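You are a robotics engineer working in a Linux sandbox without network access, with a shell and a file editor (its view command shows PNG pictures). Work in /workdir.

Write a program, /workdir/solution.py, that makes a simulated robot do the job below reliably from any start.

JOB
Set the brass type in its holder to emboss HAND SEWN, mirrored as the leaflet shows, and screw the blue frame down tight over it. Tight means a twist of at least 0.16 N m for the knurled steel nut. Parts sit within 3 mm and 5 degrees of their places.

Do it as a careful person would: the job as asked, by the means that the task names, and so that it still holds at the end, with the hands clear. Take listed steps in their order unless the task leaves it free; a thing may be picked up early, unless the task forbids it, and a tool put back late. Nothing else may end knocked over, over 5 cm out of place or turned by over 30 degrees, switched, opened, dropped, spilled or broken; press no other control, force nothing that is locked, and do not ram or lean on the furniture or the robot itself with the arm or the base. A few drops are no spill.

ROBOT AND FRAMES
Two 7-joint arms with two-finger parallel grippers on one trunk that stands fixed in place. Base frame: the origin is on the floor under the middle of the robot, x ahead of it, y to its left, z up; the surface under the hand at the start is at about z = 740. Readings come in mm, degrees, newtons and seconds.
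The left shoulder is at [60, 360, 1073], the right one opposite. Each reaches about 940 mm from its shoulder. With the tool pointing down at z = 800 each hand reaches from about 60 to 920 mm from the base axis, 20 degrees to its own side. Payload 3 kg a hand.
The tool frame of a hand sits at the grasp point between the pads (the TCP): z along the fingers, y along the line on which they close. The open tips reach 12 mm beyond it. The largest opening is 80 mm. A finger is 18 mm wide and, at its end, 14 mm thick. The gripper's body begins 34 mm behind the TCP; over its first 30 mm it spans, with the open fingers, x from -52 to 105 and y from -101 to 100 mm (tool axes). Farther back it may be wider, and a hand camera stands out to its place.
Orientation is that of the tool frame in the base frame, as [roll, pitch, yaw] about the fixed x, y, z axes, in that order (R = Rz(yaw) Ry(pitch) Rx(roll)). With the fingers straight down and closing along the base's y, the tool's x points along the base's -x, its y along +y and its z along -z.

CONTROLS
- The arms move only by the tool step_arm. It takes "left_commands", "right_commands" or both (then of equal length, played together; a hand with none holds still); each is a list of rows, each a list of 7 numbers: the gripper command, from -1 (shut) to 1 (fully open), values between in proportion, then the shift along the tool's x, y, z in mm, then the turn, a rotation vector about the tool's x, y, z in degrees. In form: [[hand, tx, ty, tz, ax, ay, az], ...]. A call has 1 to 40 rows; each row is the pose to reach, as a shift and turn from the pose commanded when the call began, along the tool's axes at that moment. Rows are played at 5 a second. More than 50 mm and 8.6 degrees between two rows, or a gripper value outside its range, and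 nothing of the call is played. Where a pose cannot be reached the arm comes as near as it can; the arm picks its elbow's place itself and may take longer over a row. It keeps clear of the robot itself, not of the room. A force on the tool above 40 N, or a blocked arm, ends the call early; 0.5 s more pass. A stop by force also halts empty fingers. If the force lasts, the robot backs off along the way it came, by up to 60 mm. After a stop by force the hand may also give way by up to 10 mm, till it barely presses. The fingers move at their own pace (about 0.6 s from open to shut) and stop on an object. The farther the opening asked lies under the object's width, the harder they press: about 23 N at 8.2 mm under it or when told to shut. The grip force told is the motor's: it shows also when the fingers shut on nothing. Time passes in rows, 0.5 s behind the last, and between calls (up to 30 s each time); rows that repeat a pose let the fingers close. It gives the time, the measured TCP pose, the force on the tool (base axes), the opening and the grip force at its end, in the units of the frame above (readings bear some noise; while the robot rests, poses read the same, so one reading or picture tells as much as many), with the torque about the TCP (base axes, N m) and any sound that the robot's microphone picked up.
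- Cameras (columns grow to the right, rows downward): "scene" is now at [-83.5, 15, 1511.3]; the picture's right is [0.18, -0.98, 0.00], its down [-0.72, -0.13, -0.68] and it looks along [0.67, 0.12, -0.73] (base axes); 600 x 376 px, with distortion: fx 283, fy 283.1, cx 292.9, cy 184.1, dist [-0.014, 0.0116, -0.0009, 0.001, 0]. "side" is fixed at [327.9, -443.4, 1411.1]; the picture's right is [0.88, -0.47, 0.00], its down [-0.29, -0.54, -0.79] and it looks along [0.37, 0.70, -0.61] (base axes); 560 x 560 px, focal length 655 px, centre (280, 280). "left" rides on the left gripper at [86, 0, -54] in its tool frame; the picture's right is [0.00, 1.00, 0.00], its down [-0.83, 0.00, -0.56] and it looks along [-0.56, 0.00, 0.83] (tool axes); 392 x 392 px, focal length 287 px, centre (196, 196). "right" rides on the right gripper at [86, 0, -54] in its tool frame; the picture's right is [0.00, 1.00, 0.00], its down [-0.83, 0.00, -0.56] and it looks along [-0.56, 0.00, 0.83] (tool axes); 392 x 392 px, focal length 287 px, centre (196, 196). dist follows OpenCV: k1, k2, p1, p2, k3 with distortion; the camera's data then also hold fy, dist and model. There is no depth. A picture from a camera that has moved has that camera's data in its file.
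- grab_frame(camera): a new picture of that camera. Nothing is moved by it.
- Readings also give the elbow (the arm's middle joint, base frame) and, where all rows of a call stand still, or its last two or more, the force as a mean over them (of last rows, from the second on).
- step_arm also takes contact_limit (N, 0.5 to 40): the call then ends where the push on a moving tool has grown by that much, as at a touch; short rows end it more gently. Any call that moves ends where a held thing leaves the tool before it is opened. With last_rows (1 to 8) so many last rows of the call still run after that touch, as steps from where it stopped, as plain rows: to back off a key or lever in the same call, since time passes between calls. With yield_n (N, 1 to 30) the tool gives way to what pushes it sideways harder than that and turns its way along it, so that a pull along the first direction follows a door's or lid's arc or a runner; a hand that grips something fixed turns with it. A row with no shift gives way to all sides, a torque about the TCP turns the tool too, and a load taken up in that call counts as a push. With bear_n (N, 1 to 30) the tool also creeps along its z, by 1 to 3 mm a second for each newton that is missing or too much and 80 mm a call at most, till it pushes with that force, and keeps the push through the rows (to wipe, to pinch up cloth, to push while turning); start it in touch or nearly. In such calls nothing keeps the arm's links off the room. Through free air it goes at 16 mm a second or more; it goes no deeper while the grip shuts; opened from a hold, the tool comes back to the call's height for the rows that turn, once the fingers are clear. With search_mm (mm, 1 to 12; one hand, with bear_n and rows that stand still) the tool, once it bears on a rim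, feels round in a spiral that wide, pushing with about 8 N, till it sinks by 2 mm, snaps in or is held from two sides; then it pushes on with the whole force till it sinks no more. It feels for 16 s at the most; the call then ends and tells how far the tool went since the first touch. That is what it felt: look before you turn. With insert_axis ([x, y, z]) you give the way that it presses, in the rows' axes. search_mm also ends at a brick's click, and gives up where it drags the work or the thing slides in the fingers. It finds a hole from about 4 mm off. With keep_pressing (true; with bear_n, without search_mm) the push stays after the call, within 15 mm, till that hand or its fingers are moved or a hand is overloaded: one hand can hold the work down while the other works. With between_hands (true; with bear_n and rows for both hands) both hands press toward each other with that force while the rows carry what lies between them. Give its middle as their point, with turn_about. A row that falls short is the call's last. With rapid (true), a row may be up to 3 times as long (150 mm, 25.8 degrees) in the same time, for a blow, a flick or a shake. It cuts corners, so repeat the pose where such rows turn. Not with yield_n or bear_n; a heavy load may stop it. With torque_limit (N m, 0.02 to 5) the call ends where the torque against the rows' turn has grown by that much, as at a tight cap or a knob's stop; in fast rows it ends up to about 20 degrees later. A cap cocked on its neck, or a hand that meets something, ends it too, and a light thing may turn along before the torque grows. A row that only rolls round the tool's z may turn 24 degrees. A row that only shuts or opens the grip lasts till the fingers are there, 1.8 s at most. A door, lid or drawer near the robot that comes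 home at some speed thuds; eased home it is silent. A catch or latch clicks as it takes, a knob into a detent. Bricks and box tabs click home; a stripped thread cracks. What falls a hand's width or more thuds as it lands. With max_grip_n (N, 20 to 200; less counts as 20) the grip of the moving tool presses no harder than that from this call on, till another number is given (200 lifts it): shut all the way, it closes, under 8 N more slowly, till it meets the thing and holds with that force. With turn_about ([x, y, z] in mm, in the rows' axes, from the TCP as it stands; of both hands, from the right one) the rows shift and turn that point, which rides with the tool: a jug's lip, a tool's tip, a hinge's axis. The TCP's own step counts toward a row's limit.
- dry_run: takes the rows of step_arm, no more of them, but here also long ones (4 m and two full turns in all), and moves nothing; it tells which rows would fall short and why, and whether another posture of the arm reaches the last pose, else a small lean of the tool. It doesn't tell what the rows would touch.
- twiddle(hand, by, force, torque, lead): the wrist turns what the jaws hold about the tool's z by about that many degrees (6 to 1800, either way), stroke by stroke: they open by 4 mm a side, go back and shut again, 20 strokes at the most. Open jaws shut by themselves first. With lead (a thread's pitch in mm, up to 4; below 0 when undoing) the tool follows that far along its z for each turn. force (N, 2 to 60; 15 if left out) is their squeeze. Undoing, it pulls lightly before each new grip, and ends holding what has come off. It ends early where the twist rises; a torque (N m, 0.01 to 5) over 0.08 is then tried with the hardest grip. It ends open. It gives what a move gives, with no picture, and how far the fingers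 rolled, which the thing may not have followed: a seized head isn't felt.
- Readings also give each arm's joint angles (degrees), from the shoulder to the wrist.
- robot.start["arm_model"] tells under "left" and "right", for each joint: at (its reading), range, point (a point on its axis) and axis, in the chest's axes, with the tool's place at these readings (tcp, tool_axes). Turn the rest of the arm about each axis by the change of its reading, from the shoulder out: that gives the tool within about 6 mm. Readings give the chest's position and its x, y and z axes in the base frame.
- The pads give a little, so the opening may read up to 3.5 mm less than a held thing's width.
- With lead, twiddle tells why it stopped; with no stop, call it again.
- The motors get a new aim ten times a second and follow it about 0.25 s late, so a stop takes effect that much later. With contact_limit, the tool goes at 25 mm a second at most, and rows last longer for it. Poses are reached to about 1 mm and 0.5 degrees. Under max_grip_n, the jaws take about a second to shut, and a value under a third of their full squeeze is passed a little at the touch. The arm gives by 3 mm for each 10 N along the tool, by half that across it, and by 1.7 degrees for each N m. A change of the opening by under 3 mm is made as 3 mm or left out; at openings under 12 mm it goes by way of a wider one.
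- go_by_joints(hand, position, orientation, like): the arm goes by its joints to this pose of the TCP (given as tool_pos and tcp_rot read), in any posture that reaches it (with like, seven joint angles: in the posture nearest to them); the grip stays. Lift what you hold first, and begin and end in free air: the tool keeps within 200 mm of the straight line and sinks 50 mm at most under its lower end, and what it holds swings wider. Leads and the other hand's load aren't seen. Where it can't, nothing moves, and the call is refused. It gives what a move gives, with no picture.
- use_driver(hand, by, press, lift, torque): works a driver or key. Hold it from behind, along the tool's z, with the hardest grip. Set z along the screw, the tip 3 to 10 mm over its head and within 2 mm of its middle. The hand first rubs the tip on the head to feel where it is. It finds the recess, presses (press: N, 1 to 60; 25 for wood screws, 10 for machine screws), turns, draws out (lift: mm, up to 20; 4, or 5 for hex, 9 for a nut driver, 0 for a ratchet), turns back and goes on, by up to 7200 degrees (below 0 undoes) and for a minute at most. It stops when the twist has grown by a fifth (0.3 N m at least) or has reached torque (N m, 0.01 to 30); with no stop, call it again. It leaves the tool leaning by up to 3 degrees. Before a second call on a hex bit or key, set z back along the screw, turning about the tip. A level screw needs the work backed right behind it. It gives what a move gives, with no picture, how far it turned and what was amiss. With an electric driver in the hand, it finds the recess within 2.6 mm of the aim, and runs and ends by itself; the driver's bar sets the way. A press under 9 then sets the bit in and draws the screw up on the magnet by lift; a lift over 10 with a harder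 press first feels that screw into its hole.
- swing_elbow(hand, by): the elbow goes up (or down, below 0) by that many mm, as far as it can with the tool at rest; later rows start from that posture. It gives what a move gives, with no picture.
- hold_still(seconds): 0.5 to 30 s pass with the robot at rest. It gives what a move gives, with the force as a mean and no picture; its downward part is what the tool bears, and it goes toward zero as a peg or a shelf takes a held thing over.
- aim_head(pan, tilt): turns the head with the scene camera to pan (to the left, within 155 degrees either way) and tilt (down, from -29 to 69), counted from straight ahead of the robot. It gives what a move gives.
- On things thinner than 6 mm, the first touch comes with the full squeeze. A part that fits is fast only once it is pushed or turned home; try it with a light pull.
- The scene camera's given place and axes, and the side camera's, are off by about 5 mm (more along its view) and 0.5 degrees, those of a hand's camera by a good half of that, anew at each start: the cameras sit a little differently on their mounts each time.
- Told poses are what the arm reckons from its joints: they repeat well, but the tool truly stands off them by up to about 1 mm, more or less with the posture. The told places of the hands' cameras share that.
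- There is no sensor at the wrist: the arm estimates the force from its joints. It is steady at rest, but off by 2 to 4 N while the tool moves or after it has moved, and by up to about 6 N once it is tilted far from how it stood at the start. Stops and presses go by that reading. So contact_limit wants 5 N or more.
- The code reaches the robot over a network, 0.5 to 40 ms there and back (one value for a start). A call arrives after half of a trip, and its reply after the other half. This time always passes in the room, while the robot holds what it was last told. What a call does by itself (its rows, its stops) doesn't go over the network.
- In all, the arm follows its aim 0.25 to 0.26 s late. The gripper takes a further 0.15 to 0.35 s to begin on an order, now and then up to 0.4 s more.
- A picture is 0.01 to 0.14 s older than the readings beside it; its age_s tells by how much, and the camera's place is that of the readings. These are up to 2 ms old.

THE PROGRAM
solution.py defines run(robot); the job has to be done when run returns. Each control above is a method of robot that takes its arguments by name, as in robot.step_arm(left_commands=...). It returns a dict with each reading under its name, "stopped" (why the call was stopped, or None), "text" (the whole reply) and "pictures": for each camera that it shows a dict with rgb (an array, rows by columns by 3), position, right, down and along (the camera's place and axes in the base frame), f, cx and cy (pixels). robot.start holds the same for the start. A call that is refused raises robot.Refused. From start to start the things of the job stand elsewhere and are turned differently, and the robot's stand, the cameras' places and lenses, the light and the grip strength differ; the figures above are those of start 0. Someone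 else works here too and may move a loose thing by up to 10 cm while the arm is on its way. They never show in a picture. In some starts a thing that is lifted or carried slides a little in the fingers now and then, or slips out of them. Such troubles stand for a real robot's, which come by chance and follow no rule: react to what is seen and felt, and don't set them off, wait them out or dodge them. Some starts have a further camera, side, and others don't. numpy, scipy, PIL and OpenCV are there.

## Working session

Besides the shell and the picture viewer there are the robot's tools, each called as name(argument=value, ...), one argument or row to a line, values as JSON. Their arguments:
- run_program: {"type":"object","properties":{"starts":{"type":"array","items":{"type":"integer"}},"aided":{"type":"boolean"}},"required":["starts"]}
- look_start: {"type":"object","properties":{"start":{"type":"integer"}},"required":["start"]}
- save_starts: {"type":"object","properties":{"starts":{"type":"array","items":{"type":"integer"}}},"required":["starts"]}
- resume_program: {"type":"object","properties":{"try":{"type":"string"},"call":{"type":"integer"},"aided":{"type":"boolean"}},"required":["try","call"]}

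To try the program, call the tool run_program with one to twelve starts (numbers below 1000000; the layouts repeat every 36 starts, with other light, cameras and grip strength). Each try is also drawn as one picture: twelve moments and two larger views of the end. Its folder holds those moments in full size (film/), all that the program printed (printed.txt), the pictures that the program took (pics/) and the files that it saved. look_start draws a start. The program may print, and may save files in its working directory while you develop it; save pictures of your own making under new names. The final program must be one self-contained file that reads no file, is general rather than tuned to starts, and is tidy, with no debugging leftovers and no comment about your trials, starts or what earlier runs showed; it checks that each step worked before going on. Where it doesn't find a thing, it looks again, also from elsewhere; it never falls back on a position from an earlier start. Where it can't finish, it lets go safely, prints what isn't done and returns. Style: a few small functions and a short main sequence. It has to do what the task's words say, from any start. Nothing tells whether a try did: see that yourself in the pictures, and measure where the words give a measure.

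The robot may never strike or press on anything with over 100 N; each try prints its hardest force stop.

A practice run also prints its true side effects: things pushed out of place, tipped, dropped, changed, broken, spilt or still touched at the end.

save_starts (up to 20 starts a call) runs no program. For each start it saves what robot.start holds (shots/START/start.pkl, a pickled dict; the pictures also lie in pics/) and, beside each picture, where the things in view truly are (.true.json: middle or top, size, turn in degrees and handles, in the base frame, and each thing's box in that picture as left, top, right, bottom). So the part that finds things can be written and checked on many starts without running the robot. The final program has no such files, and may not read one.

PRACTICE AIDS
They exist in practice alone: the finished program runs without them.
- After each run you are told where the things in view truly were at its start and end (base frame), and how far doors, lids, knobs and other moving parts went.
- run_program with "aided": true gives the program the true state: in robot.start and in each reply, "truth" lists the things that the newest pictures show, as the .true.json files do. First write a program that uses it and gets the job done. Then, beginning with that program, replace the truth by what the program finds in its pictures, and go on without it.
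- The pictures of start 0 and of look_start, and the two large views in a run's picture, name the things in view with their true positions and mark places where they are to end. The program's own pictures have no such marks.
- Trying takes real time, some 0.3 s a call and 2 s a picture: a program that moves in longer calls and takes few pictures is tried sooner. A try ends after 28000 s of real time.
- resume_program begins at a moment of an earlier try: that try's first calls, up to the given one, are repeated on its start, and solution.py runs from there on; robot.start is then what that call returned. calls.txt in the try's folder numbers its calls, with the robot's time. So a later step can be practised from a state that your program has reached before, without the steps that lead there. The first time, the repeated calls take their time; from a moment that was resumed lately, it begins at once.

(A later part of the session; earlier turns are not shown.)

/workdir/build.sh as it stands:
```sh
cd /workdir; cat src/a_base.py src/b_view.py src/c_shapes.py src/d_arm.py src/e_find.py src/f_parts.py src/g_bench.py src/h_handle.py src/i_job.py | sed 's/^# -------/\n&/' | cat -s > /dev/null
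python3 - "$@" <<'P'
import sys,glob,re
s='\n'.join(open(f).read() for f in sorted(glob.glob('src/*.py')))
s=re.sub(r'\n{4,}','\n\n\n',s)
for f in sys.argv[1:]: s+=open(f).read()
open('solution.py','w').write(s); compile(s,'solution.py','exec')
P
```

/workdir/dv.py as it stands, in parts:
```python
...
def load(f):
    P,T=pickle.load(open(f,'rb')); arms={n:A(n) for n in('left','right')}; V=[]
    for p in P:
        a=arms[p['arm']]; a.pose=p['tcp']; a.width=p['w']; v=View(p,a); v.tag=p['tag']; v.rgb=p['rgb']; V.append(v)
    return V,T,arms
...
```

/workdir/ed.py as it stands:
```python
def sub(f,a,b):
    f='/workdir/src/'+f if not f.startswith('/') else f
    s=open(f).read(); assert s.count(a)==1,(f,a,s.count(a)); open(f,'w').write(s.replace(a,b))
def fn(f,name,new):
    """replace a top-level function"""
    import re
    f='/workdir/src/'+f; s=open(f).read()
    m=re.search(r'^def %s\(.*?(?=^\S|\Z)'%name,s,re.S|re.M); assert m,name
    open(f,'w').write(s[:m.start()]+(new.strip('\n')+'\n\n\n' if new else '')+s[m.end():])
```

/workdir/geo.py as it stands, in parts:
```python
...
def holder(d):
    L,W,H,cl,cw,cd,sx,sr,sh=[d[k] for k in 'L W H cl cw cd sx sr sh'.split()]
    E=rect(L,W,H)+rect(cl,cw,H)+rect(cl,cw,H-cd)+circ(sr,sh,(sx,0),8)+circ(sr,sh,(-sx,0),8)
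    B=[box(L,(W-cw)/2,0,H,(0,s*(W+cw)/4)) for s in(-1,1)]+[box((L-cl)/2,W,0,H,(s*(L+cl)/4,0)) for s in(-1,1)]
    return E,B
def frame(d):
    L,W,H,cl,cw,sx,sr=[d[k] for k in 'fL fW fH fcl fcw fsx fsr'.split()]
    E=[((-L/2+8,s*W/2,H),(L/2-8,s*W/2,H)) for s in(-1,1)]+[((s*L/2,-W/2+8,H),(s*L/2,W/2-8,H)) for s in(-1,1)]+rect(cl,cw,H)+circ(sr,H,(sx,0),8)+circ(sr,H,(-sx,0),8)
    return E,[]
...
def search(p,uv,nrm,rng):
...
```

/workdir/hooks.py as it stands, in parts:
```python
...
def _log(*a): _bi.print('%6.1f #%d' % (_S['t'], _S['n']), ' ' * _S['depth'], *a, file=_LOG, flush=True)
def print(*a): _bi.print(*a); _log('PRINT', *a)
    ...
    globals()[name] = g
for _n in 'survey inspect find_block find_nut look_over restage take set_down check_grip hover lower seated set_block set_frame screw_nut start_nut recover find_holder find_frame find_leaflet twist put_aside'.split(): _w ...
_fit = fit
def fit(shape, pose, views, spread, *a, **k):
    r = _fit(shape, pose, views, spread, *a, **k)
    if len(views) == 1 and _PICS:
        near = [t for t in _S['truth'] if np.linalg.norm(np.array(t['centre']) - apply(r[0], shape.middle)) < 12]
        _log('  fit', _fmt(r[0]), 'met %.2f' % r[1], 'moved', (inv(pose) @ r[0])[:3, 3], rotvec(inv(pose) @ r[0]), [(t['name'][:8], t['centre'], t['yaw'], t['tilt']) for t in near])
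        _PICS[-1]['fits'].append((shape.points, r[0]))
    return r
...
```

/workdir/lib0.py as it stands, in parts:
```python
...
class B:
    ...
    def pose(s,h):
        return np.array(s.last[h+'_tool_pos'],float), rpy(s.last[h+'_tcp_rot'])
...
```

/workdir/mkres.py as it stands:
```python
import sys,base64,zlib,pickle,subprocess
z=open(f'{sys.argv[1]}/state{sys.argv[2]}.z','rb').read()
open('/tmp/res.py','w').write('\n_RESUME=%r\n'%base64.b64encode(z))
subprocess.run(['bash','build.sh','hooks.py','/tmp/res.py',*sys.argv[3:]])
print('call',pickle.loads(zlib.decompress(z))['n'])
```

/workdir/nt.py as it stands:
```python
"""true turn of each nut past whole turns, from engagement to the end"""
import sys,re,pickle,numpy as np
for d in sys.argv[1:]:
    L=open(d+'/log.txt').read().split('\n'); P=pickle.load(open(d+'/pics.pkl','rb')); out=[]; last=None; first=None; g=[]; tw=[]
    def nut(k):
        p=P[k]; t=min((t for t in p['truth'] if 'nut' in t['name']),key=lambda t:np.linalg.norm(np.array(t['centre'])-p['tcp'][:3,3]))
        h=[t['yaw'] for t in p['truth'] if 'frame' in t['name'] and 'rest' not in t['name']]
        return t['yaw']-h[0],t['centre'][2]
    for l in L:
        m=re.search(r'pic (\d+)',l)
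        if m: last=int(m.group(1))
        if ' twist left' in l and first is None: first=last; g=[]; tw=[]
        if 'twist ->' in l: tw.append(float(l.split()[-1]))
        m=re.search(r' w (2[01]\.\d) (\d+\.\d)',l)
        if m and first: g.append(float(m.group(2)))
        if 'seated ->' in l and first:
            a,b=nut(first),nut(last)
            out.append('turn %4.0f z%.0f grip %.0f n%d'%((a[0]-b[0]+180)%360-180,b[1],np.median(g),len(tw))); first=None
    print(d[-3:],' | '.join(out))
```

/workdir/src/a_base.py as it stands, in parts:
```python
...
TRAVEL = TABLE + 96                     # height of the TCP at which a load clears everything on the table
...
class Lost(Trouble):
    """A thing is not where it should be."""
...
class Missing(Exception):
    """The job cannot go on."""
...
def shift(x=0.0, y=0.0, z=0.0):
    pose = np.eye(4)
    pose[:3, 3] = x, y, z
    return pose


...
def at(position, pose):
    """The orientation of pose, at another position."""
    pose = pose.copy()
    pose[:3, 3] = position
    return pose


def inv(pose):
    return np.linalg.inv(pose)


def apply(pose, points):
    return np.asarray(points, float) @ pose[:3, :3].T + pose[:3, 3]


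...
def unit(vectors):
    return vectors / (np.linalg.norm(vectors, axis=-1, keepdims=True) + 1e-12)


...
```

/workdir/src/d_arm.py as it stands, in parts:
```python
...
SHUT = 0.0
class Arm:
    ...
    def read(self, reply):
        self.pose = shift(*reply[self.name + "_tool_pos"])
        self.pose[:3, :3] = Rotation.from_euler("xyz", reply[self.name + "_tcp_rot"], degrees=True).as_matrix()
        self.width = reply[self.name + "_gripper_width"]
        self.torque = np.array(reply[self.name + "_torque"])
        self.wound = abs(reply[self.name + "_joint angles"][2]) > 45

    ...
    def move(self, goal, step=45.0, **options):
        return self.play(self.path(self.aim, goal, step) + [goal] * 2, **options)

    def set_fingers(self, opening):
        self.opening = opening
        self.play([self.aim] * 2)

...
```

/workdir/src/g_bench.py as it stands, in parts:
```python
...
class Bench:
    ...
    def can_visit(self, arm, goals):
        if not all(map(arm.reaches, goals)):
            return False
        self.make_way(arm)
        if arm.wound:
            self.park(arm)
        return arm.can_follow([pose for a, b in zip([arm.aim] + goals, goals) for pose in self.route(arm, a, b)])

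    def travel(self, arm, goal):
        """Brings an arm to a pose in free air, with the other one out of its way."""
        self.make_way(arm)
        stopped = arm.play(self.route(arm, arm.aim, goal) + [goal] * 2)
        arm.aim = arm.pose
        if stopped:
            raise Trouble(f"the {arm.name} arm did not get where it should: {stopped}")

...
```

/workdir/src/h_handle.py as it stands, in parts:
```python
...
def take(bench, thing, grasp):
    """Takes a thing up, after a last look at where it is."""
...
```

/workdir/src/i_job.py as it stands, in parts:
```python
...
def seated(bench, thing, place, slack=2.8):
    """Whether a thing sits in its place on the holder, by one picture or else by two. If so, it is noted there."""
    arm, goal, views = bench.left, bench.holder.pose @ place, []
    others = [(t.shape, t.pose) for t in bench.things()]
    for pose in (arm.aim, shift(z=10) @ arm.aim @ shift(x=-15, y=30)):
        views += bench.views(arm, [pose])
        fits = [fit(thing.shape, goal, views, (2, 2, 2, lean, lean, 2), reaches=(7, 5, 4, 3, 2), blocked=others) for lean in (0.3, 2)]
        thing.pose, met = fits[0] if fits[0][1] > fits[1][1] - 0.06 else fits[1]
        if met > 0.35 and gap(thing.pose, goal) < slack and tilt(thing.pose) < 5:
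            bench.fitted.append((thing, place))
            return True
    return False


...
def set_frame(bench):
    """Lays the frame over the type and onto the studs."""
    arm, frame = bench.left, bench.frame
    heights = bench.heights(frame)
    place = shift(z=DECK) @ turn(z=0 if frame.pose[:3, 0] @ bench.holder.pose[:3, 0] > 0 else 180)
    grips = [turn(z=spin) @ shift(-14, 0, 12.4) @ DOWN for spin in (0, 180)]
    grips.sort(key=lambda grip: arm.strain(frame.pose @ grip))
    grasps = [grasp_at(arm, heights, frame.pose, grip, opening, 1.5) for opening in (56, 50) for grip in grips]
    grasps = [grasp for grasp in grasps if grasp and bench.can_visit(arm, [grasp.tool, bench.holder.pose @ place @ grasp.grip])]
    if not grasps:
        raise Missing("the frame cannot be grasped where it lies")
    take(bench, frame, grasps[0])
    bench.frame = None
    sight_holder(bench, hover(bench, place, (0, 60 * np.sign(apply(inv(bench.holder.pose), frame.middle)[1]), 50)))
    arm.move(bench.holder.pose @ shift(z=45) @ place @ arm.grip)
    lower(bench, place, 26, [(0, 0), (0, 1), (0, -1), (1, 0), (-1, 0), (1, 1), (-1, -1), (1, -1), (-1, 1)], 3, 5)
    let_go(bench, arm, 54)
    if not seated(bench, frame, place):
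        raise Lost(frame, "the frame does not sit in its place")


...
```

resume_program(
  try="022_start211",
  call=407,
  aided=true,
)

```text
start 211: the program ran to its end; ended at 1023 s after 323 calls; force stops 0; side effects: none; picture: runs/023_start211/film.png
truly, at the start (base frame, mm): type holder middle [641.0, 201.0, 758.0], turned -90.0 degrees; diamond type block middle [432.0, 508.0, 756.0], turned -154.0 degrees; letter n type block middle [518.0, 508.0, 764.0], turned -29.0 degrees; letter w type block middle [396.0, 219.0, 756.0], turned 14.0 degrees; letter e type block middle [447.0, 118.0, 756.0], turned 112.0 degrees; letter s type block middle [651.0, 466.0, 764.0], turned 137.0 degrees; blank space block middle [418.0, 284.0, 753.0], turned 15.0 degrees; letter d type block middle [351.0, -23.0, 756.0], turned 62.0 degrees; letter n type block middle [597.0, 489.0, 764.0], turned 10.0 degrees; letter a type block middle [634.0, -7.0, 764.0], turned -103.0 degrees; letter h type block middle [397.0, 108.0, 756.0], turned -87.0 degrees; diamond type block middle [513.0, -157.0, 764.0], turned 97.0 degrees; blue clamp frame middle [515.0, 200.0, 756.0], turned -90.0 degrees; knurled steel nut middle [674.0, -1.0, 753.0], turned -99.0 degrees; knurled steel nut middle [807.0, -90.0, 745.0], turned 48.0 degrees; letter b type block middle [545.0, 455.0, 764.0], turned -90.0 degrees
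truly, at the end (base frame, mm): type holder middle [641.0, 201.0, 758.0], turned -90.0 degrees; diamond type block middle [593.0, 286.0, 768.0], turned 90.0 degrees; letter n type block middle [594.0, 169.0, 768.0], turned -90.0 degrees; letter w type block middle [593.0, 250.0, 768.0], turned -90.0 degrees; letter e type block middle [593.0, 230.0, 768.0], turned -90.0 degrees; letter s type block middle [593.0, 214.0, 768.0], turned -90.0 degrees; blank space block middle [593.0, 200.0, 765.0], turned -90.0 degrees; letter d type block middle [593.0, 186.0, 768.0], turned -90.0 degrees; letter n type block middle [593.0, 271.0, 768.0], turned -90.0 degrees; letter a type block middle [594.0, 151.0, 768.0], turned -90.0 degrees; letter h type block middle [594.0, 133.0, 768.0], turned -90.0 degrees; diamond type block middle [594.0, 116.0, 768.0], turned 91.0 degrees; blue clamp frame middle [594.0, 201.0, 765.0], turned -90.0 degrees; knurled steel nut middle [592.0, 329.0, 773.0], turned 13.0 degrees; knurled steel nut middle [807.0, -90.0, 745.0], turned 48.0 degrees; bare handle rod middle [565.0, -520.0, 860.0], turned -90.0 degrees
after 10 161
fine -0.01@172 0.10@175 0.04@178 -0.02@-179 0.01@-176 0.00@-173 0.01@-170 0.06@-167 -0.06@-164 -0.02@-161 0.05@-158 0.02@-155 0.02@-152 0.03@-149 0.03@-146 0.03@-143 0.05@-140 0.03@-137
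long 0.16@3
mine 0.03@3 0.12@3 0.15@3 0.20@3 0.02@3 0.09@3 0.19@4 0.21@4
mine 0.07@4 0.13@4 0.14@4 0.12@4 0.04@4 0.10@4 0.15@4 0.21@4
fast10 0.07@4 0.13@4 0.16@4 0.10@4 0.07@4 0.00@4 0.12@4 0.21@5
fast22 0.00@5 0.01@5 0.06@5 0.18@5 0.18@5 -0.04@5 0.07@5 0.11@5
twiddle 0.16 5 time: 1002.2 left_tool_pos: [590.2, 327.5, 781.4] left_tcp_rot: [-179.9, 0.0, 47.7] left_contact_force: [0.6, -1.8, -0.4] left_mean force: [0.64, -1.83, -0.36] left_torque: [0.12, 0.08, 0.1] left_gripper_width: 33.5 left_grasp_force: 0.0 left_joint angles: [-2
twiddle 0.2 5 time: 1014.7 left_tool_pos: [589.8, 327.3, 781.4] left_tcp_rot: [-179.9, 0.0, 44.4] left_contact_force: [1.5, -0.3, 0.3] left_mean force: [1.41, -0.12, 0.26] left_torque: [-0.01, 0.13, -0.04] left_gripper_width: 32.7 left_grasp_force: 0.0 left_joint angles: [-
Stopped, as experiment over. Not done: the first nut, the second nut
t 1023.4 calls 730 pics 59 cpu 2
```

```bash
cd /workdir && python3 - <<'E'
from ed import *
sub('i_job.py','''        fits = [fit(thing.shape, goal, views, (2, 2, 2, lean, lean, 2), reaches=(7, 5, 4, 3, 2), blocked=others) for lean in (0.3, 2)]
        thing.pose, met = fits[0] if fits[0][1] > fits[1][1] - 0.06 else fits[1]
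''','''        down, up = [fit(thing.shape, goal, views, (2, 2, play, play, play, 2), reaches=(7, 5, 4, 3, 2), blocked=others)
                    for play in (0.3, 2)]
        thing.pose, met = down if down[1] > up[1] - 0.1 else up
''')
sub('i_job.py','''        raise Missing("the frame cannot be grasped where it lies")''','''        raise Lost(frame, "the frame cannot be grasped where it seems to lie")''')
E
cat > exp2.py <<'E'


_hover = hover; _D = dict(n=0, rng=None, last=None)
def hover(bench, place, above):
    arm = bench.left
    rng = _D['rng'] = _D['rng'] or np.random.default_rng(int(bench.holder.pose[0, 3] * 100))
    name = arm.load.name
    if _D['n'] < 6 and _D['last'] != _STEP[0] and rng.random() < {'nut': 0.7, 'frame': 0.6}.get(name, 0.25):
        _D['n'] += 1; _D['last'] = _STEP[0]
        goal = bench.holder.pose @ shift(*above) @ place @ arm.grip
        base = bench.frame.pose if bench.frame is not None and rng.random() < 0.35 else bench.holder.pose
        point = apply(base, [rng.uniform(-130, 130), rng.uniform(-25, 25), 0]); point[2] = TRAVEL
        if name == 'frame':
            point = arm.pose[:3, 3] + rng.uniform(0.1, 0.9) * (goal[:3, 3] - arm.pose[:3, 3]); point[2] = TRAVEL
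        way = unit((point - arm.pose[:3, 3]) * [1, 1, 0])
        if bench.can_visit(arm, [at(point - 40 * way, goal), at(point + 20 * way, goal)]):
            bench.travel(arm, at(point - 40 * way, goal))
            _log('INJECT', name, point, apply(inv(bench.holder.pose), point))
            arm.opening = arm.width + 10
            arm.move(at(point + 20 * way, goal), 15)
            arm.set_fingers(SHUT)
    return _hover(bench, place, above)
E
bash build.sh hooks.py exp2.py
```

```text
(no output)
```

run_program(
  starts=[217,218,223,224,226,228,229,231],
  aided=true,
)

```text
start 217: the program ran to its end; ended at 903 s after 637 calls; force stops 0; side effects: none; picture: runs/024_start217/film.png
truly, at the start (base frame, mm): type holder middle [702.0, 200.0, 758.0], turned -90.0 degrees; diamond type block middle [450.0, 182.0, 756.0], turned 54.0 degrees; letter n type block middle [810.0, 305.0, 756.0], turned 49.0 degrees; letter w type block middle [710.0, 402.0, 764.0], turned -13.0 degrees; letter e type block middle [822.0, 191.0, 756.0], turned 57.0 degrees; letter s type block middle [439.0, 311.0, 756.0], turned -31.0 degrees; blank space block middle [678.0, 524.0, 761.0], turned 164.0 degrees; letter d type block middle [571.0, -94.0, 756.0], turned 94.0 degrees; letter n type block middle [578.0, 409.0, 764.0], turned 63.0 degrees; letter a type block middle [755.0, -77.0, 764.0], turned 163.0 degrees; letter h type block middle [488.0, 112.0, 756.0], turned -161.0 degrees; diamond type block middle [393.0, 34.0, 756.0], turned 53.0 degrees; blue clamp frame middle [585.0, 219.0, 756.0], turned -90.0 degrees; knurled steel nut middle [627.0, -151.0, 753.0], turned 75.0 degrees; knurled steel nut middle [479.0, 52.0,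 745.0], turned 57.0 degrees; letter m type block middle [644.0, -88.0, 764.0], turned -88.0 degrees
truly, at the end (base frame, mm): type holder middle [702.0, 200.0, 758.0], turned -90.0 degrees; diamond type block middle [655.0, 286.0, 768.0], turned 90.0 degrees; letter n type block middle [655.0, 270.0, 768.0], turned -90.0 degrees; letter w type block middle [655.0, 250.0, 768.0], turned -90.0 degrees; letter e type block middle [655.0, 229.0, 768.0], turned -90.0 degrees; letter s type block middle [655.0, 214.0, 768.0], turned -90.0 degrees; blank space block middle [655.0, 200.0, 765.0], turned 90.0 degrees; letter d type block middle [582.0, 285.0, 762.0], turned 180.0 degrees; letter n type block middle [450.0, -80.0, 756.0], turned 89.0 degrees; letter a type block middle [755.0, -77.0, 764.0], turned 163.0 degrees; letter h type block middle [488.0, 112.0, 756.0], turned -161.0 degrees; diamond type block middle [393.0, 34.0, 756.0], turned 53.0 degrees; blue clamp frame middle [584.0, 220.0, 756.0], turned -90.0 degrees; knurled steel nut middle [627.0, -151.0, 753.0], turned 75.0 degrees; knurled steel nut middle [479.0, 52.0, 745.0], turned 57.0 degrees; bare handle rod middle [615.0, -520.0, 860.0], turned -90.0 degrees
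Trying again: the N slipped out of the fingers
Trying again: the S slipped out of the fingers
Trying again: the S slipped out of the fingers
Trying again: the blank slipped out of the fingers
Trying again: the D slipped out of the fingers
Trying again: the unread slipped out of the fingers
Stopped, as no D was found. Not done: block 7 (D), block 8 (N), block 9 (A), block 10 (H), block 11 (diamond), the frame, the first nut, the second nut
t 903.5 calls 637 pics 181 cpu 73

start 218: the program ran to its end; ended at 821 s after 607 calls; force stops 0; side effects: none; picture: runs/024_start218/film.png
truly, at the start (base frame, mm): type holder middle [726.0, 248.0, 758.0], turned -85.0 degrees; diamond type block middle [792.0, 573.0, 756.0], turned 177.0 degrees; letter n type block middle [861.0, 495.0, 756.0], turned 143.0 degrees; letter w type block middle [689.0, 574.0, 764.0], turned 33.0 degrees; letter e type block middle [598.0, -129.0, 756.0], turned -81.0 degrees; letter s type block middle [522.0, 341.0, 756.0], turned 41.0 degrees; blank space block middle [449.0, 627.0, 753.0], turned -106.0 degrees; letter d type block middle [789.0, 30.0, 756.0], turned 161.0 degrees; letter n type block middle [501.0, 234.0, 756.0], turned -23.0 degrees; letter a type block middle [520.0, 84.0, 756.0], turned 171.0 degrees; letter h type block middle [786.0, 446.0, 756.0], turned -160.0 degrees; diamond type block middle [477.0, 119.0, 756.0], turned 13.0 degrees; blue clamp frame middle [580.0, 258.0, 756.0], turned -89.0 degrees; knurled steel nut middle [416.0, 30.0, 745.0], turned 160.0 degrees; knurled steel nut middle [807.0, -161.0, 745.0], turned -117.0 degrees; letter m type block middle [595.0, -5.0, 764.0], turned -90.0 degrees
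truly, at the end (base frame, mm): type holder middle [726.0, 248.0, 758.0], turned -85.0 degrees; diamond type block middle [792.0, 573.0, 756.0], turned 177.0 degrees; letter n type block middle [672.0, 314.0, 768.0], turned -84.0 degrees; letter w type block middle [449.0, -87.0, 756.0], turned -85.0 degrees; letter e type block middle [598.0, -129.0, 756.0], turned -81.0 degrees; letter s type block middle [522.0, 341.0, 756.0], turned 41.0 degrees; blank space block middle [449.0, 627.0, 753.0], turned -106.0 degrees; letter d type block middle [789.0, 30.0, 756.0], turned 161.0 degrees; letter n type block middle [675.0, 292.0, 769.0], turned -85.0 degrees; letter a type block middle [520.0, 84.0, 756.0], turned 171.0 degrees; letter h type block middle [786.0, 446.0, 756.0], turned -160.0 degrees; diamond type block middle [671.0, 329.0, 768.0], turned -84.0 degrees; blue clamp frame middle [580.0, 258.0, 756.0], turned -89.0 degrees; knurled steel nut middle [416.0, 30.0, 745.0], turned 160.0 degrees; knurled steel nut middle [807.0, -161.0, 745.0], turned -117.0 degrees; bare handle rod middle [615.0, -470.0, 860.0], turned -90.0 degrees
Trying again: the N slipped out of the fingers
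Trying again: the N slipped out of the fingers
Trying again: the W does not go down
Trying again: the W does not go down
Trying again: the W does not go down
Trying again: the W does not go down
Trying again: the W slipped out of the fingers
Trying again: the W does not go down
Trying again: the W does not go down
Trying again: the W does not go down
Trying again: the W slipped out of the fingers
Trying again: the W does not go down
Trying again: the W does not go down
Trying again: the W does not go down
Stopped, as it went wrong time and again. Not done: block 3 (W), block 4 (E), block 5 (S), block 6 (blank), block 7 (D), block 8 (N), block 9 (A), block 10 (H), block 11 (diamond), the frame, the first nut, the second nut
t 820.5 calls 607 pics 115 cpu 49

start 223: the program ran to its end; ended at 1232 s after 896 calls; force stops 0; side effects: none; picture: runs/024_start223/film.png
truly, at the start (base frame, mm): type holder middle [726.0, 151.0, 758.0], turned -96.0 degrees; diamond type block middle [728.0, 345.0, 764.0], turned -143.0 degrees; letter n type block middle [706.0, 552.0, 756.0], turned -51.0 degrees; letter w type block middle [453.0, 165.0, 756.0], turned 101.0 degrees; letter e type block middle [503.0, -227.0, 756.0], turned -21.0 degrees; letter s type block middle [479.0, 451.0, 756.0], turned -54.0 degrees; blank space block middle [389.0, 277.0, 753.0], turned 33.0 degrees; letter d type block middle [655.0, -36.0, 764.0], turned -73.0 degrees; letter n type block middle [437.0, 223.0, 756.0], turned -121.0 degrees; letter a type block middle [451.0, 85.0, 756.0], turned 101.0 degrees; letter h type block middle [728.0, 446.0, 764.0], turned -48.0 degrees; diamond type block middle [475.0, -31.0, 756.0], turned 165.0 degrees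; blue clamp frame middle [576.0, 157.0, 756.0], turned -91.0 degrees; knurled steel nut middle [788.0, -58.0, 745.0], turned -146.0 degrees; knurled steel nut middle [456.0, -110.0, 745.0], turned 99.0 degrees; letter t type block middle [655.0, -105.0, 764.0], turned -90.0 degrees
truly, at the end (base frame, mm): type holder middle [669.0, 105.0, 766.0], turned -115.0 degrees; diamond type block middle [664.0, 202.0, 775.0], turned 65.0 degrees; letter n type block middle [614.0, 96.0, 784.0], turned -115.0 degrees; letter w type block middle [649.0, 170.0, 778.0], turned -115.0 degrees; letter e type block middle [641.0, 152.0, 779.0], turned -115.0 degrees; letter s type block middle [634.0, 137.0, 781.0], turned -115.0 degrees; blank space block middle [627.0, 125.0, 779.0], turned 65.0 degrees; letter d type block middle [621.0, 112.0, 783.0], turned -115.0 degrees; letter n type block middle [658.0, 189.0, 776.0], turned -115.0 degrees; letter a type block middle [606.0, 80.0, 786.0], turned -116.0 degrees; letter h type block middle [393.0, 7.0, 756.0], turned -88.0 degrees; diamond type block middle [475.0, -31.0, 756.0], turned 165.0 degrees; blue clamp frame middle [575.0, 157.0, 756.0], turned -91.0 degrees; knurled steel nut middle [788.0, -58.0, 745.0], turned -146.0 degrees; knurled steel nut middle [456.0, -110.0, 745.0], turned 99.0 degrees; bare handle rod middle [615.0, -570.0, 860.0], turned -90.0 degrees
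Trying again: the H slipped out of the fingers
Trying again: the fingers met something on their way to the unread
Trying again: the fingers met something on their way to the unread
Trying again: the fingers met something on their way to the unread
Trying again: the fingers met something on their way to the unread
Trying again: the fingers met something on their way to the unread
Trying again: the holder is no longer where it was
Trying again: the H did not come to hand
Trying again: the H did not come to hand
Trying again: the H did not come to hand
Trying again: the H did not come to hand
Trying again: the H did not come to hand
Stopped, as it went wrong time and again. Not done: block 10 (H), block 11 (diamond), the frame, the first nut, the second nut
t 1232.3 calls 896 pics 205 cpu 82

start 224: the program ran to its end; ended at 893 s after 624 calls; force stops 0; side effects: none; picture: runs/024_start224/film.png
truly, at the start (base frame, mm): type holder middle [689.0, 240.0, 758.0], turned -88.0 degrees; diamond type block middle [741.0, 470.0, 764.0], turned -33.0 degrees; letter n type block middle [467.0, 566.0, 756.0], turned 18.0 degrees; letter w type block middle [805.0, 413.0, 756.0], turned -173.0 degrees; letter e type block middle [794.0, -74.0, 756.0], turned 48.0 degrees; letter s type block middle [740.0, 556.0, 764.0], turned -135.0 degrees; blank space block middle [807.0, 119.0, 753.0], turned -135.0 degrees; letter d type block middle [576.0, -64.0, 764.0], turned -62.0 degrees; letter n type block middle [505.0, 467.0, 756.0], turned 153.0 degrees; letter a type block middle [437.0, 243.0, 756.0], turned -116.0 degrees; letter h type block middle [536.0, 536.0, 756.0], turned 70.0 degrees; diamond type block middle [770.0, 11.0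, 756.0], turned 58.0 degrees; blue clamp frame middle [568.0, 238.0, 756.0], turned -90.0 degrees; knurled steel nut middle [520.0, 56.0, 745.0], turned 165.0 degrees; knurled steel nut middle [418.0, 187.0, 745.0], turned -11.0 degrees; letter m type block middle [595.0, -5.0, 764.0], turned -90.0 degrees
truly, at the end (base frame, mm): 
Trying again: the E slipped out of the fingers
Trying again: the D slipped out of the fingers
Trying again: the nut slipped out of the fingers
Trying again: the nut cannot be grasped where it seems to lie
Trying again: the nut cannot be grasped where it seems to lie
Trying again: the nut cannot be grasped where it seems to lie
Trying again: the nut cannot be grasped where it seems to lie
Trying again: the nut cannot be grasped where it seems to lie
Trying again: the nut cannot be grasped where it seems to lie
Trying again: the nut cannot be grasped where it seems to lie
Trying again: the nut cannot be grasped where it seems to lie
Trying again: the nut cannot be grasped where it seems to lie
Trying again: the nut cannot be grasped where it seems to lie
Trying again: the nut cannot be grasped where it seems to lie
Trying again: the nut cannot be grasped where it seems to lie
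Stopped, as it went wrong time and again. Not done: the second nut
t 892.5 calls 624 pics 151 cpu 56

start 226: the program ran to its end; ended at 983 s after 686 calls; force stops 0; side effects: none; picture: runs/024_start226/film.png
truly, at the start (base frame, mm): type holder middle [649.0, 195.0, 758.0], turned -91.0 degrees; diamond type block middle [397.0, 166.0, 756.0], turned -179.0 degrees; letter n type block middle [752.0, 120.0, 756.0], turned 15.0 degrees; letter w type block middle [614.0, 396.0, 764.0], turned 102.0 degrees; letter e type block middle [557.0, -187.0, 756.0], turned -117.0 degrees; letter s type block middle [423.0, 521.0, 756.0], turned 43.0 degrees; blank space block middle [635.0, 493.0, 761.0], turned 70.0 degrees; letter d type block middle [513.0, -124.0, 764.0], turned -1.0 degrees; letter n type block middle [399.0, 448.0, 756.0], turned -165.0 degrees; letter a type block middle [622.0, -99.0, 764.0], turned -91.0 degrees; letter h type block middle [365.0, 313.0, 756.0], turned -165.0 degrees; diamond type block middle [739.0, -102.0, 756.0], turned -147.0 degrees; blue clamp frame middle [503.0, 242.0, 756.0], turned -87.0 degrees; knurled steel nut middle [680.0, -88.0, 753.0], turned -172.0 degrees; knurled steel nut middle [727.0, -15.0, 745.0], turned -138.0 degrees; letter t type block middle [601.0, -52.0, 764.0], turned -90.0 degrees
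truly, at the end (base frame, mm): type holder middle [649.0, 195.0, 758.0], turned -91.0 degrees; diamond type block middle [603.0, 281.0, 768.0], turned -91.0 degrees; letter n type block middle [602.0, 266.0, 768.0], turned -91.0 degrees; letter w type block middle [602.0, 245.0, 768.0], turned -91.0 degrees; letter e type block middle [602.0, 225.0, 768.0], turned -91.0 degrees; letter s type block middle [601.0, 209.0, 768.0], turned -91.0 degrees; blank space block middle [601.0, 195.0, 765.0], turned 89.0 degrees; letter d type block middle [601.0, 180.0, 768.0], turned -91.0 degrees; letter n type block middle [601.0, 163.0, 768.0], turned -91.0 degrees; letter a type block middle [560.0, 326.0, 752.0], turned -35.0 degrees; letter h type block middle [365.0, 313.0, 756.0], turned -165.0 degrees; diamond type block middle [739.0, -102.0, 756.0], turned -147.0 degrees; blue clamp frame middle [503.0, 242.0, 756.0], turned -87.0 degrees; knurled steel nut middle [680.0, -88.0, 753.0], turned -172.0 degrees; knurled steel nut middle [727.0, -15.0, 745.0], turned -138.0 degrees; bare handle rod middle [565.0, -520.0, 860.0], turned -90.0 degrees
Trying again: the diamond slipped out of the fingers
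Trying again: the E slipped out of the fingers
Trying again: the N slipped out of the fingers
Trying again: the unread is no longer where it was
Trying again: the unread is no longer where it was
Trying again: the fingers met something on their way to the unread
Trying again: the unread is no longer where it was
Trying again: the A slipped out of the fingers
Trying again: the fingers did not shut on the unread
Trying again: the fingers did not shut on the unread
Trying again: the fingers did not shut on the unread
Trying again: the fingers did not shut on the unread
Trying again: the fingers did not shut on the unread
Trying again: the fingers did not shut on the unread
Trying again: the fingers did not shut on the unread
Trying again: the fingers met something on their way to the unread
Trying again: the fingers did not shut on the unread
Trying again: the fingers did not shut on the unread
Trying again: the fingers did not shut on the unread
Stopped, as it went wrong time and again. Not done: block 9 (A), block 10 (H), block 11 (diamond), the frame, the first nut, the second nut
t 983.1 calls 686 pics 173 cpu 61

start 228: the program ran to its end; ended at 758 s after 539 calls; force stops 0; side effects: none; picture: runs/024_start228/film.png
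truly, at the start (base frame, mm): type holder middle [631.0, 133.0, 758.0], turned -90.0 degrees; diamond type block middle [774.0, 209.0, 756.0], turned 93.0 degrees; letter n type block middle [756.0, 339.0, 756.0], turned -82.0 degrees; letter w type block middle [534.0, 538.0, 756.0], turned 158.0 degrees; letter e type block middle [470.0, -123.0, 756.0], turned 5.0 degrees; letter s type block middle [350.0, 225.0, 756.0], turned -143.0 degrees; blank space block middle [463.0, 279.0, 753.0], turned 162.0 degrees; letter d type block middle [564.0, -170.0, 764.0], turned 162.0 degrees; letter n type block middle [660.0, 455.0, 764.0], turned 94.0 degrees; letter a type block middle [782.0, -72.0, 756.0], turned 116.0 degrees; letter h type block middle [636.0, 523.0, 756.0], turned 4.0 degrees; diamond type block middle [448.0, 8.0, 756.0], turned -33.0 degrees; blue clamp frame middle [515.0, 137.0, 756.0], turned -90.0 degrees; knurled steel nut middle [719.0, -98.0, 745.0], turned 74.0 degrees; knurled steel nut middle [594.0, -246.0, 745.0], turned 81.0 degrees; letter t type block middle [605.0, -105.0, 764.0], turned -90.0 degrees
truly, at the end (base frame, mm): type holder middle [631.0, 133.0, 758.0], turned -90.0 degrees; diamond type block middle [774.0, 209.0, 756.0], turned 93.0 degrees; letter n type block middle [584.0, 100.0, 768.0], turned 91.0 degrees; letter w type block middle [584.0, 182.0, 768.0], turned -90.0 degrees; letter e type block middle [583.0, 162.0, 768.0], turned -90.0 degrees; letter s type block middle [584.0, 146.0, 768.0], turned -90.0 degrees; blank space block middle [584.0, 132.0, 765.0], turned 90.0 degrees; letter d type block middle [584.0, 117.0, 768.0], turned -89.0 degrees; letter n type block middle [583.0, 203.0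, 768.0], turned 90.0 degrees; letter a type block middle [545.0, 105.0, 765.0], turned -180.0 degrees; letter h type block middle [636.0, 523.0, 756.0], turned 4.0 degrees; diamond type block middle [583.0, 218.0, 768.0], turned -90.0 degrees; blue clamp frame middle [515.0, 137.0, 756.0], turned -90.0 degrees; knurled steel nut middle [719.0, -98.0, 745.0], turned 74.0 degrees; knurled steel nut middle [594.0, -246.0, 745.0], turned 81.0 degrees; bare handle rod middle [565.0, -570.0, 860.0], turned -90.0 degrees
Trying again: the blank slipped out of the fingers
Trying again: the A is no longer where it was
Trying again: the A slipped out of the fingers
Trying again: the A slipped out of the fingers
Stopped, as no A was found. Not done: block 9 (A), block 10 (H), block 11 (diamond), the frame, the first nut, the second nut
t 758.0 calls 539 pics 156 cpu 57

start 229: the program ran to its end; ended at 643 s after 456 calls; force stops 0; side effects: none; picture: runs/024_start229/film.png
truly, at the start (base frame, mm): type holder middle [721.0, 199.0, 758.0], turned -97.0 degrees; diamond type block middle [654.0, 622.0, 756.0], turned -164.0 degrees; letter n type block middle [748.0, 400.0, 764.0], turned -93.0 degrees; letter w type block middle [801.0, 591.0, 756.0], turned 60.0 degrees; letter e type block middle [442.0, 102.0, 756.0], turned 71.0 degrees; letter s type block middle [469.0, 371.0, 756.0], turned 0.0 degrees; blank space block middle [507.0, 349.0, 753.0], turned 26.0 degrees; letter d type block middle [826.0, -85.0, 756.0], turned -134.0 degrees; letter n type block middle [836.0, 412.0, 756.0], turned -17.0 degrees; letter a type block middle [741.0, -118.0, 764.0], turned 114.0 degrees; letter h type block middle [658.0, 407.0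, 764.0], turned 127.0 degrees; diamond type block middle [549.0, -164.0, 756.0], turned 144.0 degrees; blue clamp frame middle [569.0, 201.0, 756.0], turned -91.0 degrees; knurled steel nut middle [818.0, -30.0, 745.0], turned 16.0 degrees; knurled steel nut middle [736.0, 6.0, 753.0], turned 16.0 degrees; letter b type block middle [607.0, 462.0, 764.0], turned -93.0 degrees
truly, at the end (base frame, mm): type holder middle [721.0, 199.0, 758.0], turned -97.0 degrees; diamond type block middle [672.0, 111.0, 779.0], turned 77.0 degrees; letter n type block middle [683.0, 275.0, 768.0], turned -97.0 degrees; letter w type block middle [680.0, 254.0, 768.0], turned -97.0 degrees; letter e type block middle [677.0, 234.0, 768.0], turned -97.0 degrees; letter s type block middle [676.0, 218.0, 768.0], turned -97.0 degrees; blank space block middle [674.0, 204.0, 765.0], turned -97.0 degrees; letter d type block middle [672.0, 190.0, 768.0], turned -97.0 degrees; letter n type block middle [670.0, 173.0, 768.0], turned -97.0 degrees; letter a type block middle [667.0, 155.0, 768.0], turned -98.0 degrees; letter h type block middle [665.0, 137.0, 768.0], turned 82.0 degrees; diamond type block middle [685.0, 290.0, 768.0], turned 83.0 degrees; blue clamp frame middle [569.0, 201.0, 756.0], turned -91.0 degrees; knurled steel nut middle [818.0, -30.0, 745.0], turned 16.0 degrees; knurled steel nut middle [736.0, 6.0, 753.0], turned 16.0 degrees; bare handle rod middle [615.0, -520.0, 860.0], turned -90.0 degrees
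Trying again: the D is no longer where it was
Trying again: the diamond slipped out of the fingers
Stopped, as no diamond was found. Not done: block 11 (diamond), the frame, the first nut, the second nut
t 642.6 calls 456 pics 132 cpu 48

start 231: the program ran to its end; ended at 819 s after 575 calls; force stops 0; side effects: none; picture: runs/024_start231/film.png
truly, at the start (base frame, mm): type holder middle [714.0, 139.0, 758.0], turned -85.0 degrees; diamond type block middle [536.0, 357.0, 756.0], turned -83.0 degrees; letter n type block middle [510.0, 316.0, 756.0], turned -36.0 degrees; letter w type block middle [397.0, 224.0, 756.0], turned -168.0 degrees; letter e type block middle [801.0, -62.0, 756.0], turned -157.0 degrees; letter s type block middle [782.0, 422.0, 756.0], turned -50.0 degrees; blank space block middle [466.0, 159.0, 753.0], turned -8.0 degrees; letter d type block middle [793.0, -139.0, 756.0], turned 41.0 degrees; letter n type block middle [660.0, 506.0, 756.0], turned 100.0 degrees; letter a type block middle [478.0, 10.0, 756.0], turned -67.0 degrees; letter h type block middle [505.0, 446.0, 756.0], turned -179.0 degrees; diamond type block middle [454.0, -133.0, 756.0], turned -129.0 degrees; blue clamp frame middle [565.0, 150.0, 756.0], turned -90.0 degrees; knurled steel nut middle [490.0, 88.0, 745.0], turned -98.0 degrees; knurled steel nut middle [498.0, -87.0, 745.0], turned 160.0 degrees; letter b type block middle [595.0, 405.0, 764.0], turned -90.0 degrees
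truly, at the end (base frame, mm): type holder middle [714.0, 139.0, 758.0], turned -85.0 degrees; diamond type block middle [662.0, 197.0, 759.0], turned 61.0 degrees; letter n type block middle [662.0, 238.0, 779.0], turned -78.0 degrees; letter w type block middle [397.0, 224.0, 756.0], turned -168.0 degrees; letter e type block middle [801.0, -62.0, 756.0], turned -157.0 degrees; letter s type block middle [782.0, 422.0, 756.0], turned -50.0 degrees; blank space block middle [466.0, 159.0, 753.0], turned -8.0 degrees; letter d type block middle [806.0, -223.0, 756.0], turned 36.0 degrees; letter n type block middle [396.0, 70.0, 756.0], turned -145.0 degrees; letter a type block middle [478.0, 10.0, 756.0], turned -67.0 degrees; letter h type block middle [505.0, 446.0, 756.0], turned -179.0 degrees; diamond type block middle [454.0, -133.0, 756.0], turned -129.0 degrees; blue clamp frame middle [565.0, 150.0, 756.0], turned -90.0 degrees; knurled steel nut middle [490.0, 88.0, 745.0], turned -98.0 degrees; knurled steel nut middle [498.0, -87.0, 745.0], turned 160.0 degrees; bare handle rod middle [615.0, -570.0, 860.0], turned -90.0 degrees
Trying again: the N slipped out of the fingers
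Trying again: the N does not go down
Trying again: the N does not go down
Trying again: the N does not go down
Trying again: the N does not go down
Trying again: the N does not go down
Trying again: the N does not go down
Trying again: the N does not go down
Trying again: the N does not go down
Trying again: the N does not go down
Trying again: the N does not go down
Trying again: the N does not go down
Stopped, as it went wrong time and again. Not done: block 2 (N), block 3 (W), block 4 (E), block 5 (S), block 6 (blank), block 7 (D), block 8 (N), block 9 (A), block 10 (H), block 11 (diamond), the frame, the first nut, the second nut
t 819.4 calls 575 pics 108 cpu 48
```

```bash
cd /workdir && cat > sl.py <<'E'
import glob,re,pickle,numpy as np
np.set_printoptions(precision=0,suppress=True)
for d in sorted(glob.glob('runs/0[12][0-9]_start*')):
    try: L=open(d+'/log.txt').read().split('\n')
    except: continue
    hold=None; take=None; last=None
    for i,l in enumerate(L):
        m=re.search(r'find_holder -> holder<\[([^]]*)\]',l)
        if m: hold=np.array(m.group(1).split(),float)
        m=re.search(r' take +(\w+)<\[([^]]*)\]',l)
        if m: take=(m.group(1),np.array(m.group(2).split(),float)); how=''
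        m=re.search(r' (hover|set_down) ',l)
        if m and '->' not in l: how=m.group(1); t0=float(l.split()[0])
        if 'left the tool' in l:
            p=np.array(re.search(r'\[([^]]*)\]',l).group(1).split(),float)
            print(d[5:],take[0],how,'row',re.search(r'row (\d+)',l).group(1),'of',l.split()[4],'dt %.1f'%(float(l.split()[0])-t0),'went %.0f'%np.linalg.norm((p-take[1])[:2]),'to holder',(p-hold)[:2],'z%.0f'%(p[2]-740))
E
python3 sl.py
```

```text
019_start72 H hover row 3 of 21 dt 1.2 went 15 to holder [-152.  302.] z97
020_start108 D set_down row 3 of 21 dt 0.9 went 26 to holder [ -41. -362.] z96
020_start108 D hover row 4 of 21 dt 1.3 went 23 to holder [-106. -374.] z96
020_start117 diamond hover row 3 of 16 dt 1.1 went 34 to holder [-233. -230.] z96
020_start125 diamond hover row 4 of 14 dt 1.5 went 75 to holder [-205.  -49.] z96
020_start129 nut hover row 7 of 19 dt 2.1 went 2 to holder [  14. -132.] z96
020_start129 nut hover row 7 of 19 dt 2.1 went 1 to holder [  17. -131.] z96
020_start129 nut hover row 7 of 19 dt 1.8 went 2 to holder [  20. -131.] z96
020_start129 nut hover row 6 of 19 dt 1.7 went 4 to holder [  25. -132.] z96
020_start129 nut hover row 5 of 16 dt 1.5 went 5 to holder [  28. -132.] z97
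020_start141 nut hover row 4 of 18 dt 1.2 went 0 to holder [  8. 128.] z97
020_start141 nut hover row 4 of 18 dt 1.2 went 0 to holder [  5. 132.] z96
020_start141 nut hover row 4 of 18 dt 1.2 went 1 to holder [  1. 132.] z96
020_start141 nut hover row 4 of 18 dt 1.2 went 2 to holder [  3. 135.] z97
020_start141 nut hover row 4 of 18 dt 1.4 went 1 to holder [ -1. 136.] z96
021_start151 blank hover row 3 of 21 dt 1.2 went 9 to holder [-282.  121.] z95
021_start151 unread set_down row 10 of 21 dt 2.4 went 73 to holder [-319.   43.] z97
021_start151 blank hover row 4 of 21 dt 1.2 went 29 to holder [-261. -137.] z96
021_start151 blank hover row 3 of 18 dt 1.1 went 20 to holder [-269. -140.] z96
021_start151 diamond hover row 9 of 17 dt 2.2 went 138 to holder [ -81. -124.] z96
021_start157 diamond hover row 3 of 17 dt 1.1 went 34 to holder [-116. -337.] z98
021_start157 diamond hover row 6 of 21 dt 1.7 went 104 to holder [-16. 313.] z96
021_start157 diamond hover row 6 of 17 dt 1.6 went 150 to holder [-20. 222.] z96
021_start162 blank hover row 3 of 21 dt 1.1 went 17 to holder [-213.  118.] z96
021_start163 blank hover row 9 of 21 dt 2.1 went 106 to holder [-62. 156.] z96
022_start191 N set_down row 4 of 21 dt 1.3 went 52 to holder [125. 251.] z95
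022_start204 D hover row 6 of 16 dt 1.7 went 132 to holder [-160. -213.] z97
022_start212 blank hover row 7 of 13 dt 1.8 went 188 to holder [ 44. 103.] z96
022_start212 blank hover row 5 of 14 dt 1.4 went 98 to holder [-152. -184.] z97
022_start212 D hover row 5 of 12 dt 1.6 went 104 to holder [-134.  -32.] z96
022_start215 D hover row 9 of 17 dt 2.2 went 175 to holder [-93. -66.] z96
022_start215 frame hover row 3 of 7 dt 1.2 went 15 to holder [-62.  16.] z96
022_start215 nut set_down row 11 of 21 dt 2.6 went 98 to holder [  -0. -207.] z96
024_start217 S hover row 7 of 15 dt 1.8 went 162 to holder [-115. -150.] z97
024_start217 blank  row 7 of 15 dt 23.0 went 143 to holder [ -7. 183.] z95
024_start217 unread set_down row 4 of 20 dt 1.3 went 40 to holder [-94.  63.] z96
024_start218 N set_down row 3 of 21 dt 1.1 went 23 to holder [169. 234.] z96
024_start218 W hover row 7 of 16 dt 2.0 went 180 to holder [-135. -176.] z96
024_start224 E hover row 4 of 14 dt 1.2 went 66 to holder [-178. -118.] z96
024_start224 D  row 4 of 10 dt 22.8 went 77 to holder [ -46. -228.] z96
024_start226 E  row 6 of 11 dt 26.8 went 130 to holder [ -32. -253.] z97
024_start228 A set_down row 5 of 21 dt 1.4 went 72 to holder [ 141. -233.] z95
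```

```bash
cd /workdir && cat > il.py <<'E'
"""list inspections after drops: il.py RUN [t0]"""
import sys,re
L=open(sys.argv[1]+'/log.txt').read().split('\n'); t0=float(sys.argv[2]); n=0; pics=[]
for l in L:
    if not l.strip() or not re.match(r' *[\d.]+ #',l) or float(l.split()[0])<t0: continue
    s=re.sub(r' +',' ',l)
    m=re.search(r'pic (\d+)',l)
    if m: pics=(pics+[m.group(1)])[-2:]
    if re.search('PRINT|INJECT|find_block|find_nut| take |look_over ->',s):
        if re.search(r'find_(block|nut) \[',s): s=s.split('(')[0]+'pics '+','.join(pics)
        if 'look_over' in s: s+=' pics '+','.join(pics)
        print(re.sub(r' #\d+','',s)[:125]); n+=1
        if n>=int(sys.argv[3]): break
E
for r in 217 223 224 226 228 229 218 231; do echo "== $r"; grep -n "INJECT\|left the tool" runs/024_start$r/log.txt | awk '{printf "%s%s ", $2, ($4=="INJECT"?"I":"s")}'; echo; done
```

```text
== 217
194.4I 384.5I 483.7s 539.2s 629.1I 695.3s 
== 223
421.5I 
== 224
291.6s 409.9s 557.8I 
== 226
188.1I 337.2s 511.5I 693.4I 
== 228
330.9I 496.6s 566.5I 
== 229
492.1I 
== 218
203.1I 228.8s 506.7s 664.0I 
== 231
209.5I 
```

```bash
cd /workdir && python3 il.py runs/024_start217 695 7; echo; python3 il.py runs/024_start223 421 14; echo; python3 il.py runs/024_start224 557 6; echo; python3 il.py runs/024_start226 693 8; echo;  python3 il.py runs/024_start228 566 5; echo; python3 il.py runs/024_start229 492 5; echo; python3 il.py runs/024_start218 203 7; echo; python3 il.py runs/024_start231 209 8
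```

```text
 695.3 PRINT Trying again: the unread slipped out of the fingers
 702.8 look_over -> ( ) pics 124,125
 707.6 find_block [585. 287.5 740. ] pics 126,127
 712.7 find_block [585. 287.5 740. ] pics 128,129
 712.7 take unread<[451.2 -77.3 15.3] y-46.1 t99.4> G(left <[433.5 -94.4 26.8] y-135.7 t140.5> o25)
 741.2 find_block [450. -80. 740.] pics 131,132
 741.2 find_block -> N<[449.5 -79.8 -0.2] y-92.3 t0.0>

 421.5 INJECT H [681. 42.6 836. ] [111.1 13.5 96. ]
 424.6 PRINT Trying again: the H slipped out of the fingers
 432.5 look_over -> ( ) pics 77,78
 437.4 find_block [692.5 40. 740. ] pics 79,80
 437.4 find_block -> unread<[681.9 57.3 31.9] y45.2 t91.3>
 443.7 take unread<[681.9 57.3 31.9] y45.2 t91.3> G(right <[681. 32.3 40.3] y-91.3 t148.7> o36)
 451.2 PRINT Trying again: the fingers met something on their way to the unread
 459.7 look_over -> ( ) pics 82,83
 464.6 find_block [690. 50. 740.] pics 84,85
 464.6 find_block -> unread<[682. 56.5 31.8] y64.5 t91.2>
 464.6 take unread<[682. 56.5 31.8] y64.5 t91.2> G(right <[680.9 31.6 39.9] y-92.2 t148.8> o36)
 472.8 PRINT Trying again: the fingers met something on their way to the unread
 481.1 look_over -> ( ) pics 87,88
 486.0 find_block [690. 50. 740.] pics 89,90

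 557.8 INJECT nut [622.3 210.6 836. ] [ 28.5 -19.4 96. ]
 561.1 PRINT Trying again: the nut slipped out of the fingers
 569.1 look_over -> ( ) pics 99,100
 573.9 find_nut [585. 190. 740.] pics 101,102
 573.9 find_nut -> nut<[584.9 190.8 0.3] y0.1 t0.0>
 573.9 take nut<[416.3 187.4 0.3] y-0.1 t0.0> G(left <[416.3 187.4 13.9] y104.9 t180.0> o31)

 693.4 INJECT A [589.3 304.3 836. ] [-108.9 -12.1 96. ]
 696.4 PRINT Trying again: the A slipped out of the fingers
 704.7 look_over -> ( ) pics 118,119
 709.1 find_block [557.5 325. 740. ] pics 120,121
 709.1 find_block -> unread<[565.3 337.2 15.8] y-34.6 t100.7>
 709.1 take unread<[565.3 337.2 15.8] y-34.6 t100.7> G(left <[551.4 316.9 35.3] y-124.5 t159.3> o24)
 718.1 PRINT Trying again: the fingers did not shut on the unread
 726.5 look_over -> ( ) pics 123,124

 566.5 INJECT A [580.6 143.2 836. ] [-10.6 -3.7 96. ]
 569.5 PRINT Trying again: the A slipped out of the fingers
 577.5 look_over -> ( ) pics 102,103
 582.4 find_block [550. 105. 740.] pics 104,105
 594.8 find_block [550. 105. 740.] pics 106,107

 492.1 INJECT diamond [668. 83.6 836. ] [120.8 10.7 96. ]
 495.1 PRINT Trying again: the diamond slipped out of the fingers
 503.0 look_over -> ( ) pics 88,89
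 507.7 find_block [675. 112.5 740. ] pics 90,91
 507.7 find_block -> H<[664.4 137.4 11.6] y82.5 t0.3>

 203.1 INJECT N [690. 300.7 836. ] [-54.9 16.1 96. ]
 206.3 PRINT Trying again: the N slipped out of the fingers
 214.8 look_over -> ( ) pics 50,51
 219.5 find_block [685. 295. 740.] pics 52,53
 219.5 find_block -> unread<[691. 298.6 30.9] y-79.1 t99.4>
 219.5 take N<[861.7 496.9 -0.1] y143.0 t0.0> G(left <[861.7 496.9 33.4] y143.0 t160.0> o36)
 228.8 PRINT Trying again: the N slipped out of the fingers

 209.5 INJECT N [678.6 222. 836. ] [-84.8 19.2 96. ]
 212.5 PRINT Trying again: the N slipped out of the fingers
 220.5 look_over -> ( ) pics 56,57
 225.2 find_block [665. 200. 740.] pics 58,59
 225.2 find_block -> unread<[660.5 214.1 16.2] y-73.7 t90.0>
 229.8 find_block [672.5 240. 740. ] pics 60,61
 235.3 find_block [672.5 240. 740. ] pics 62,63
 235.3 take N<[659.9 506.4 -0.2] y99.4 t0.0> G(left <[660.3 504.2 24.8] y99.4 t180.0> o31)
```

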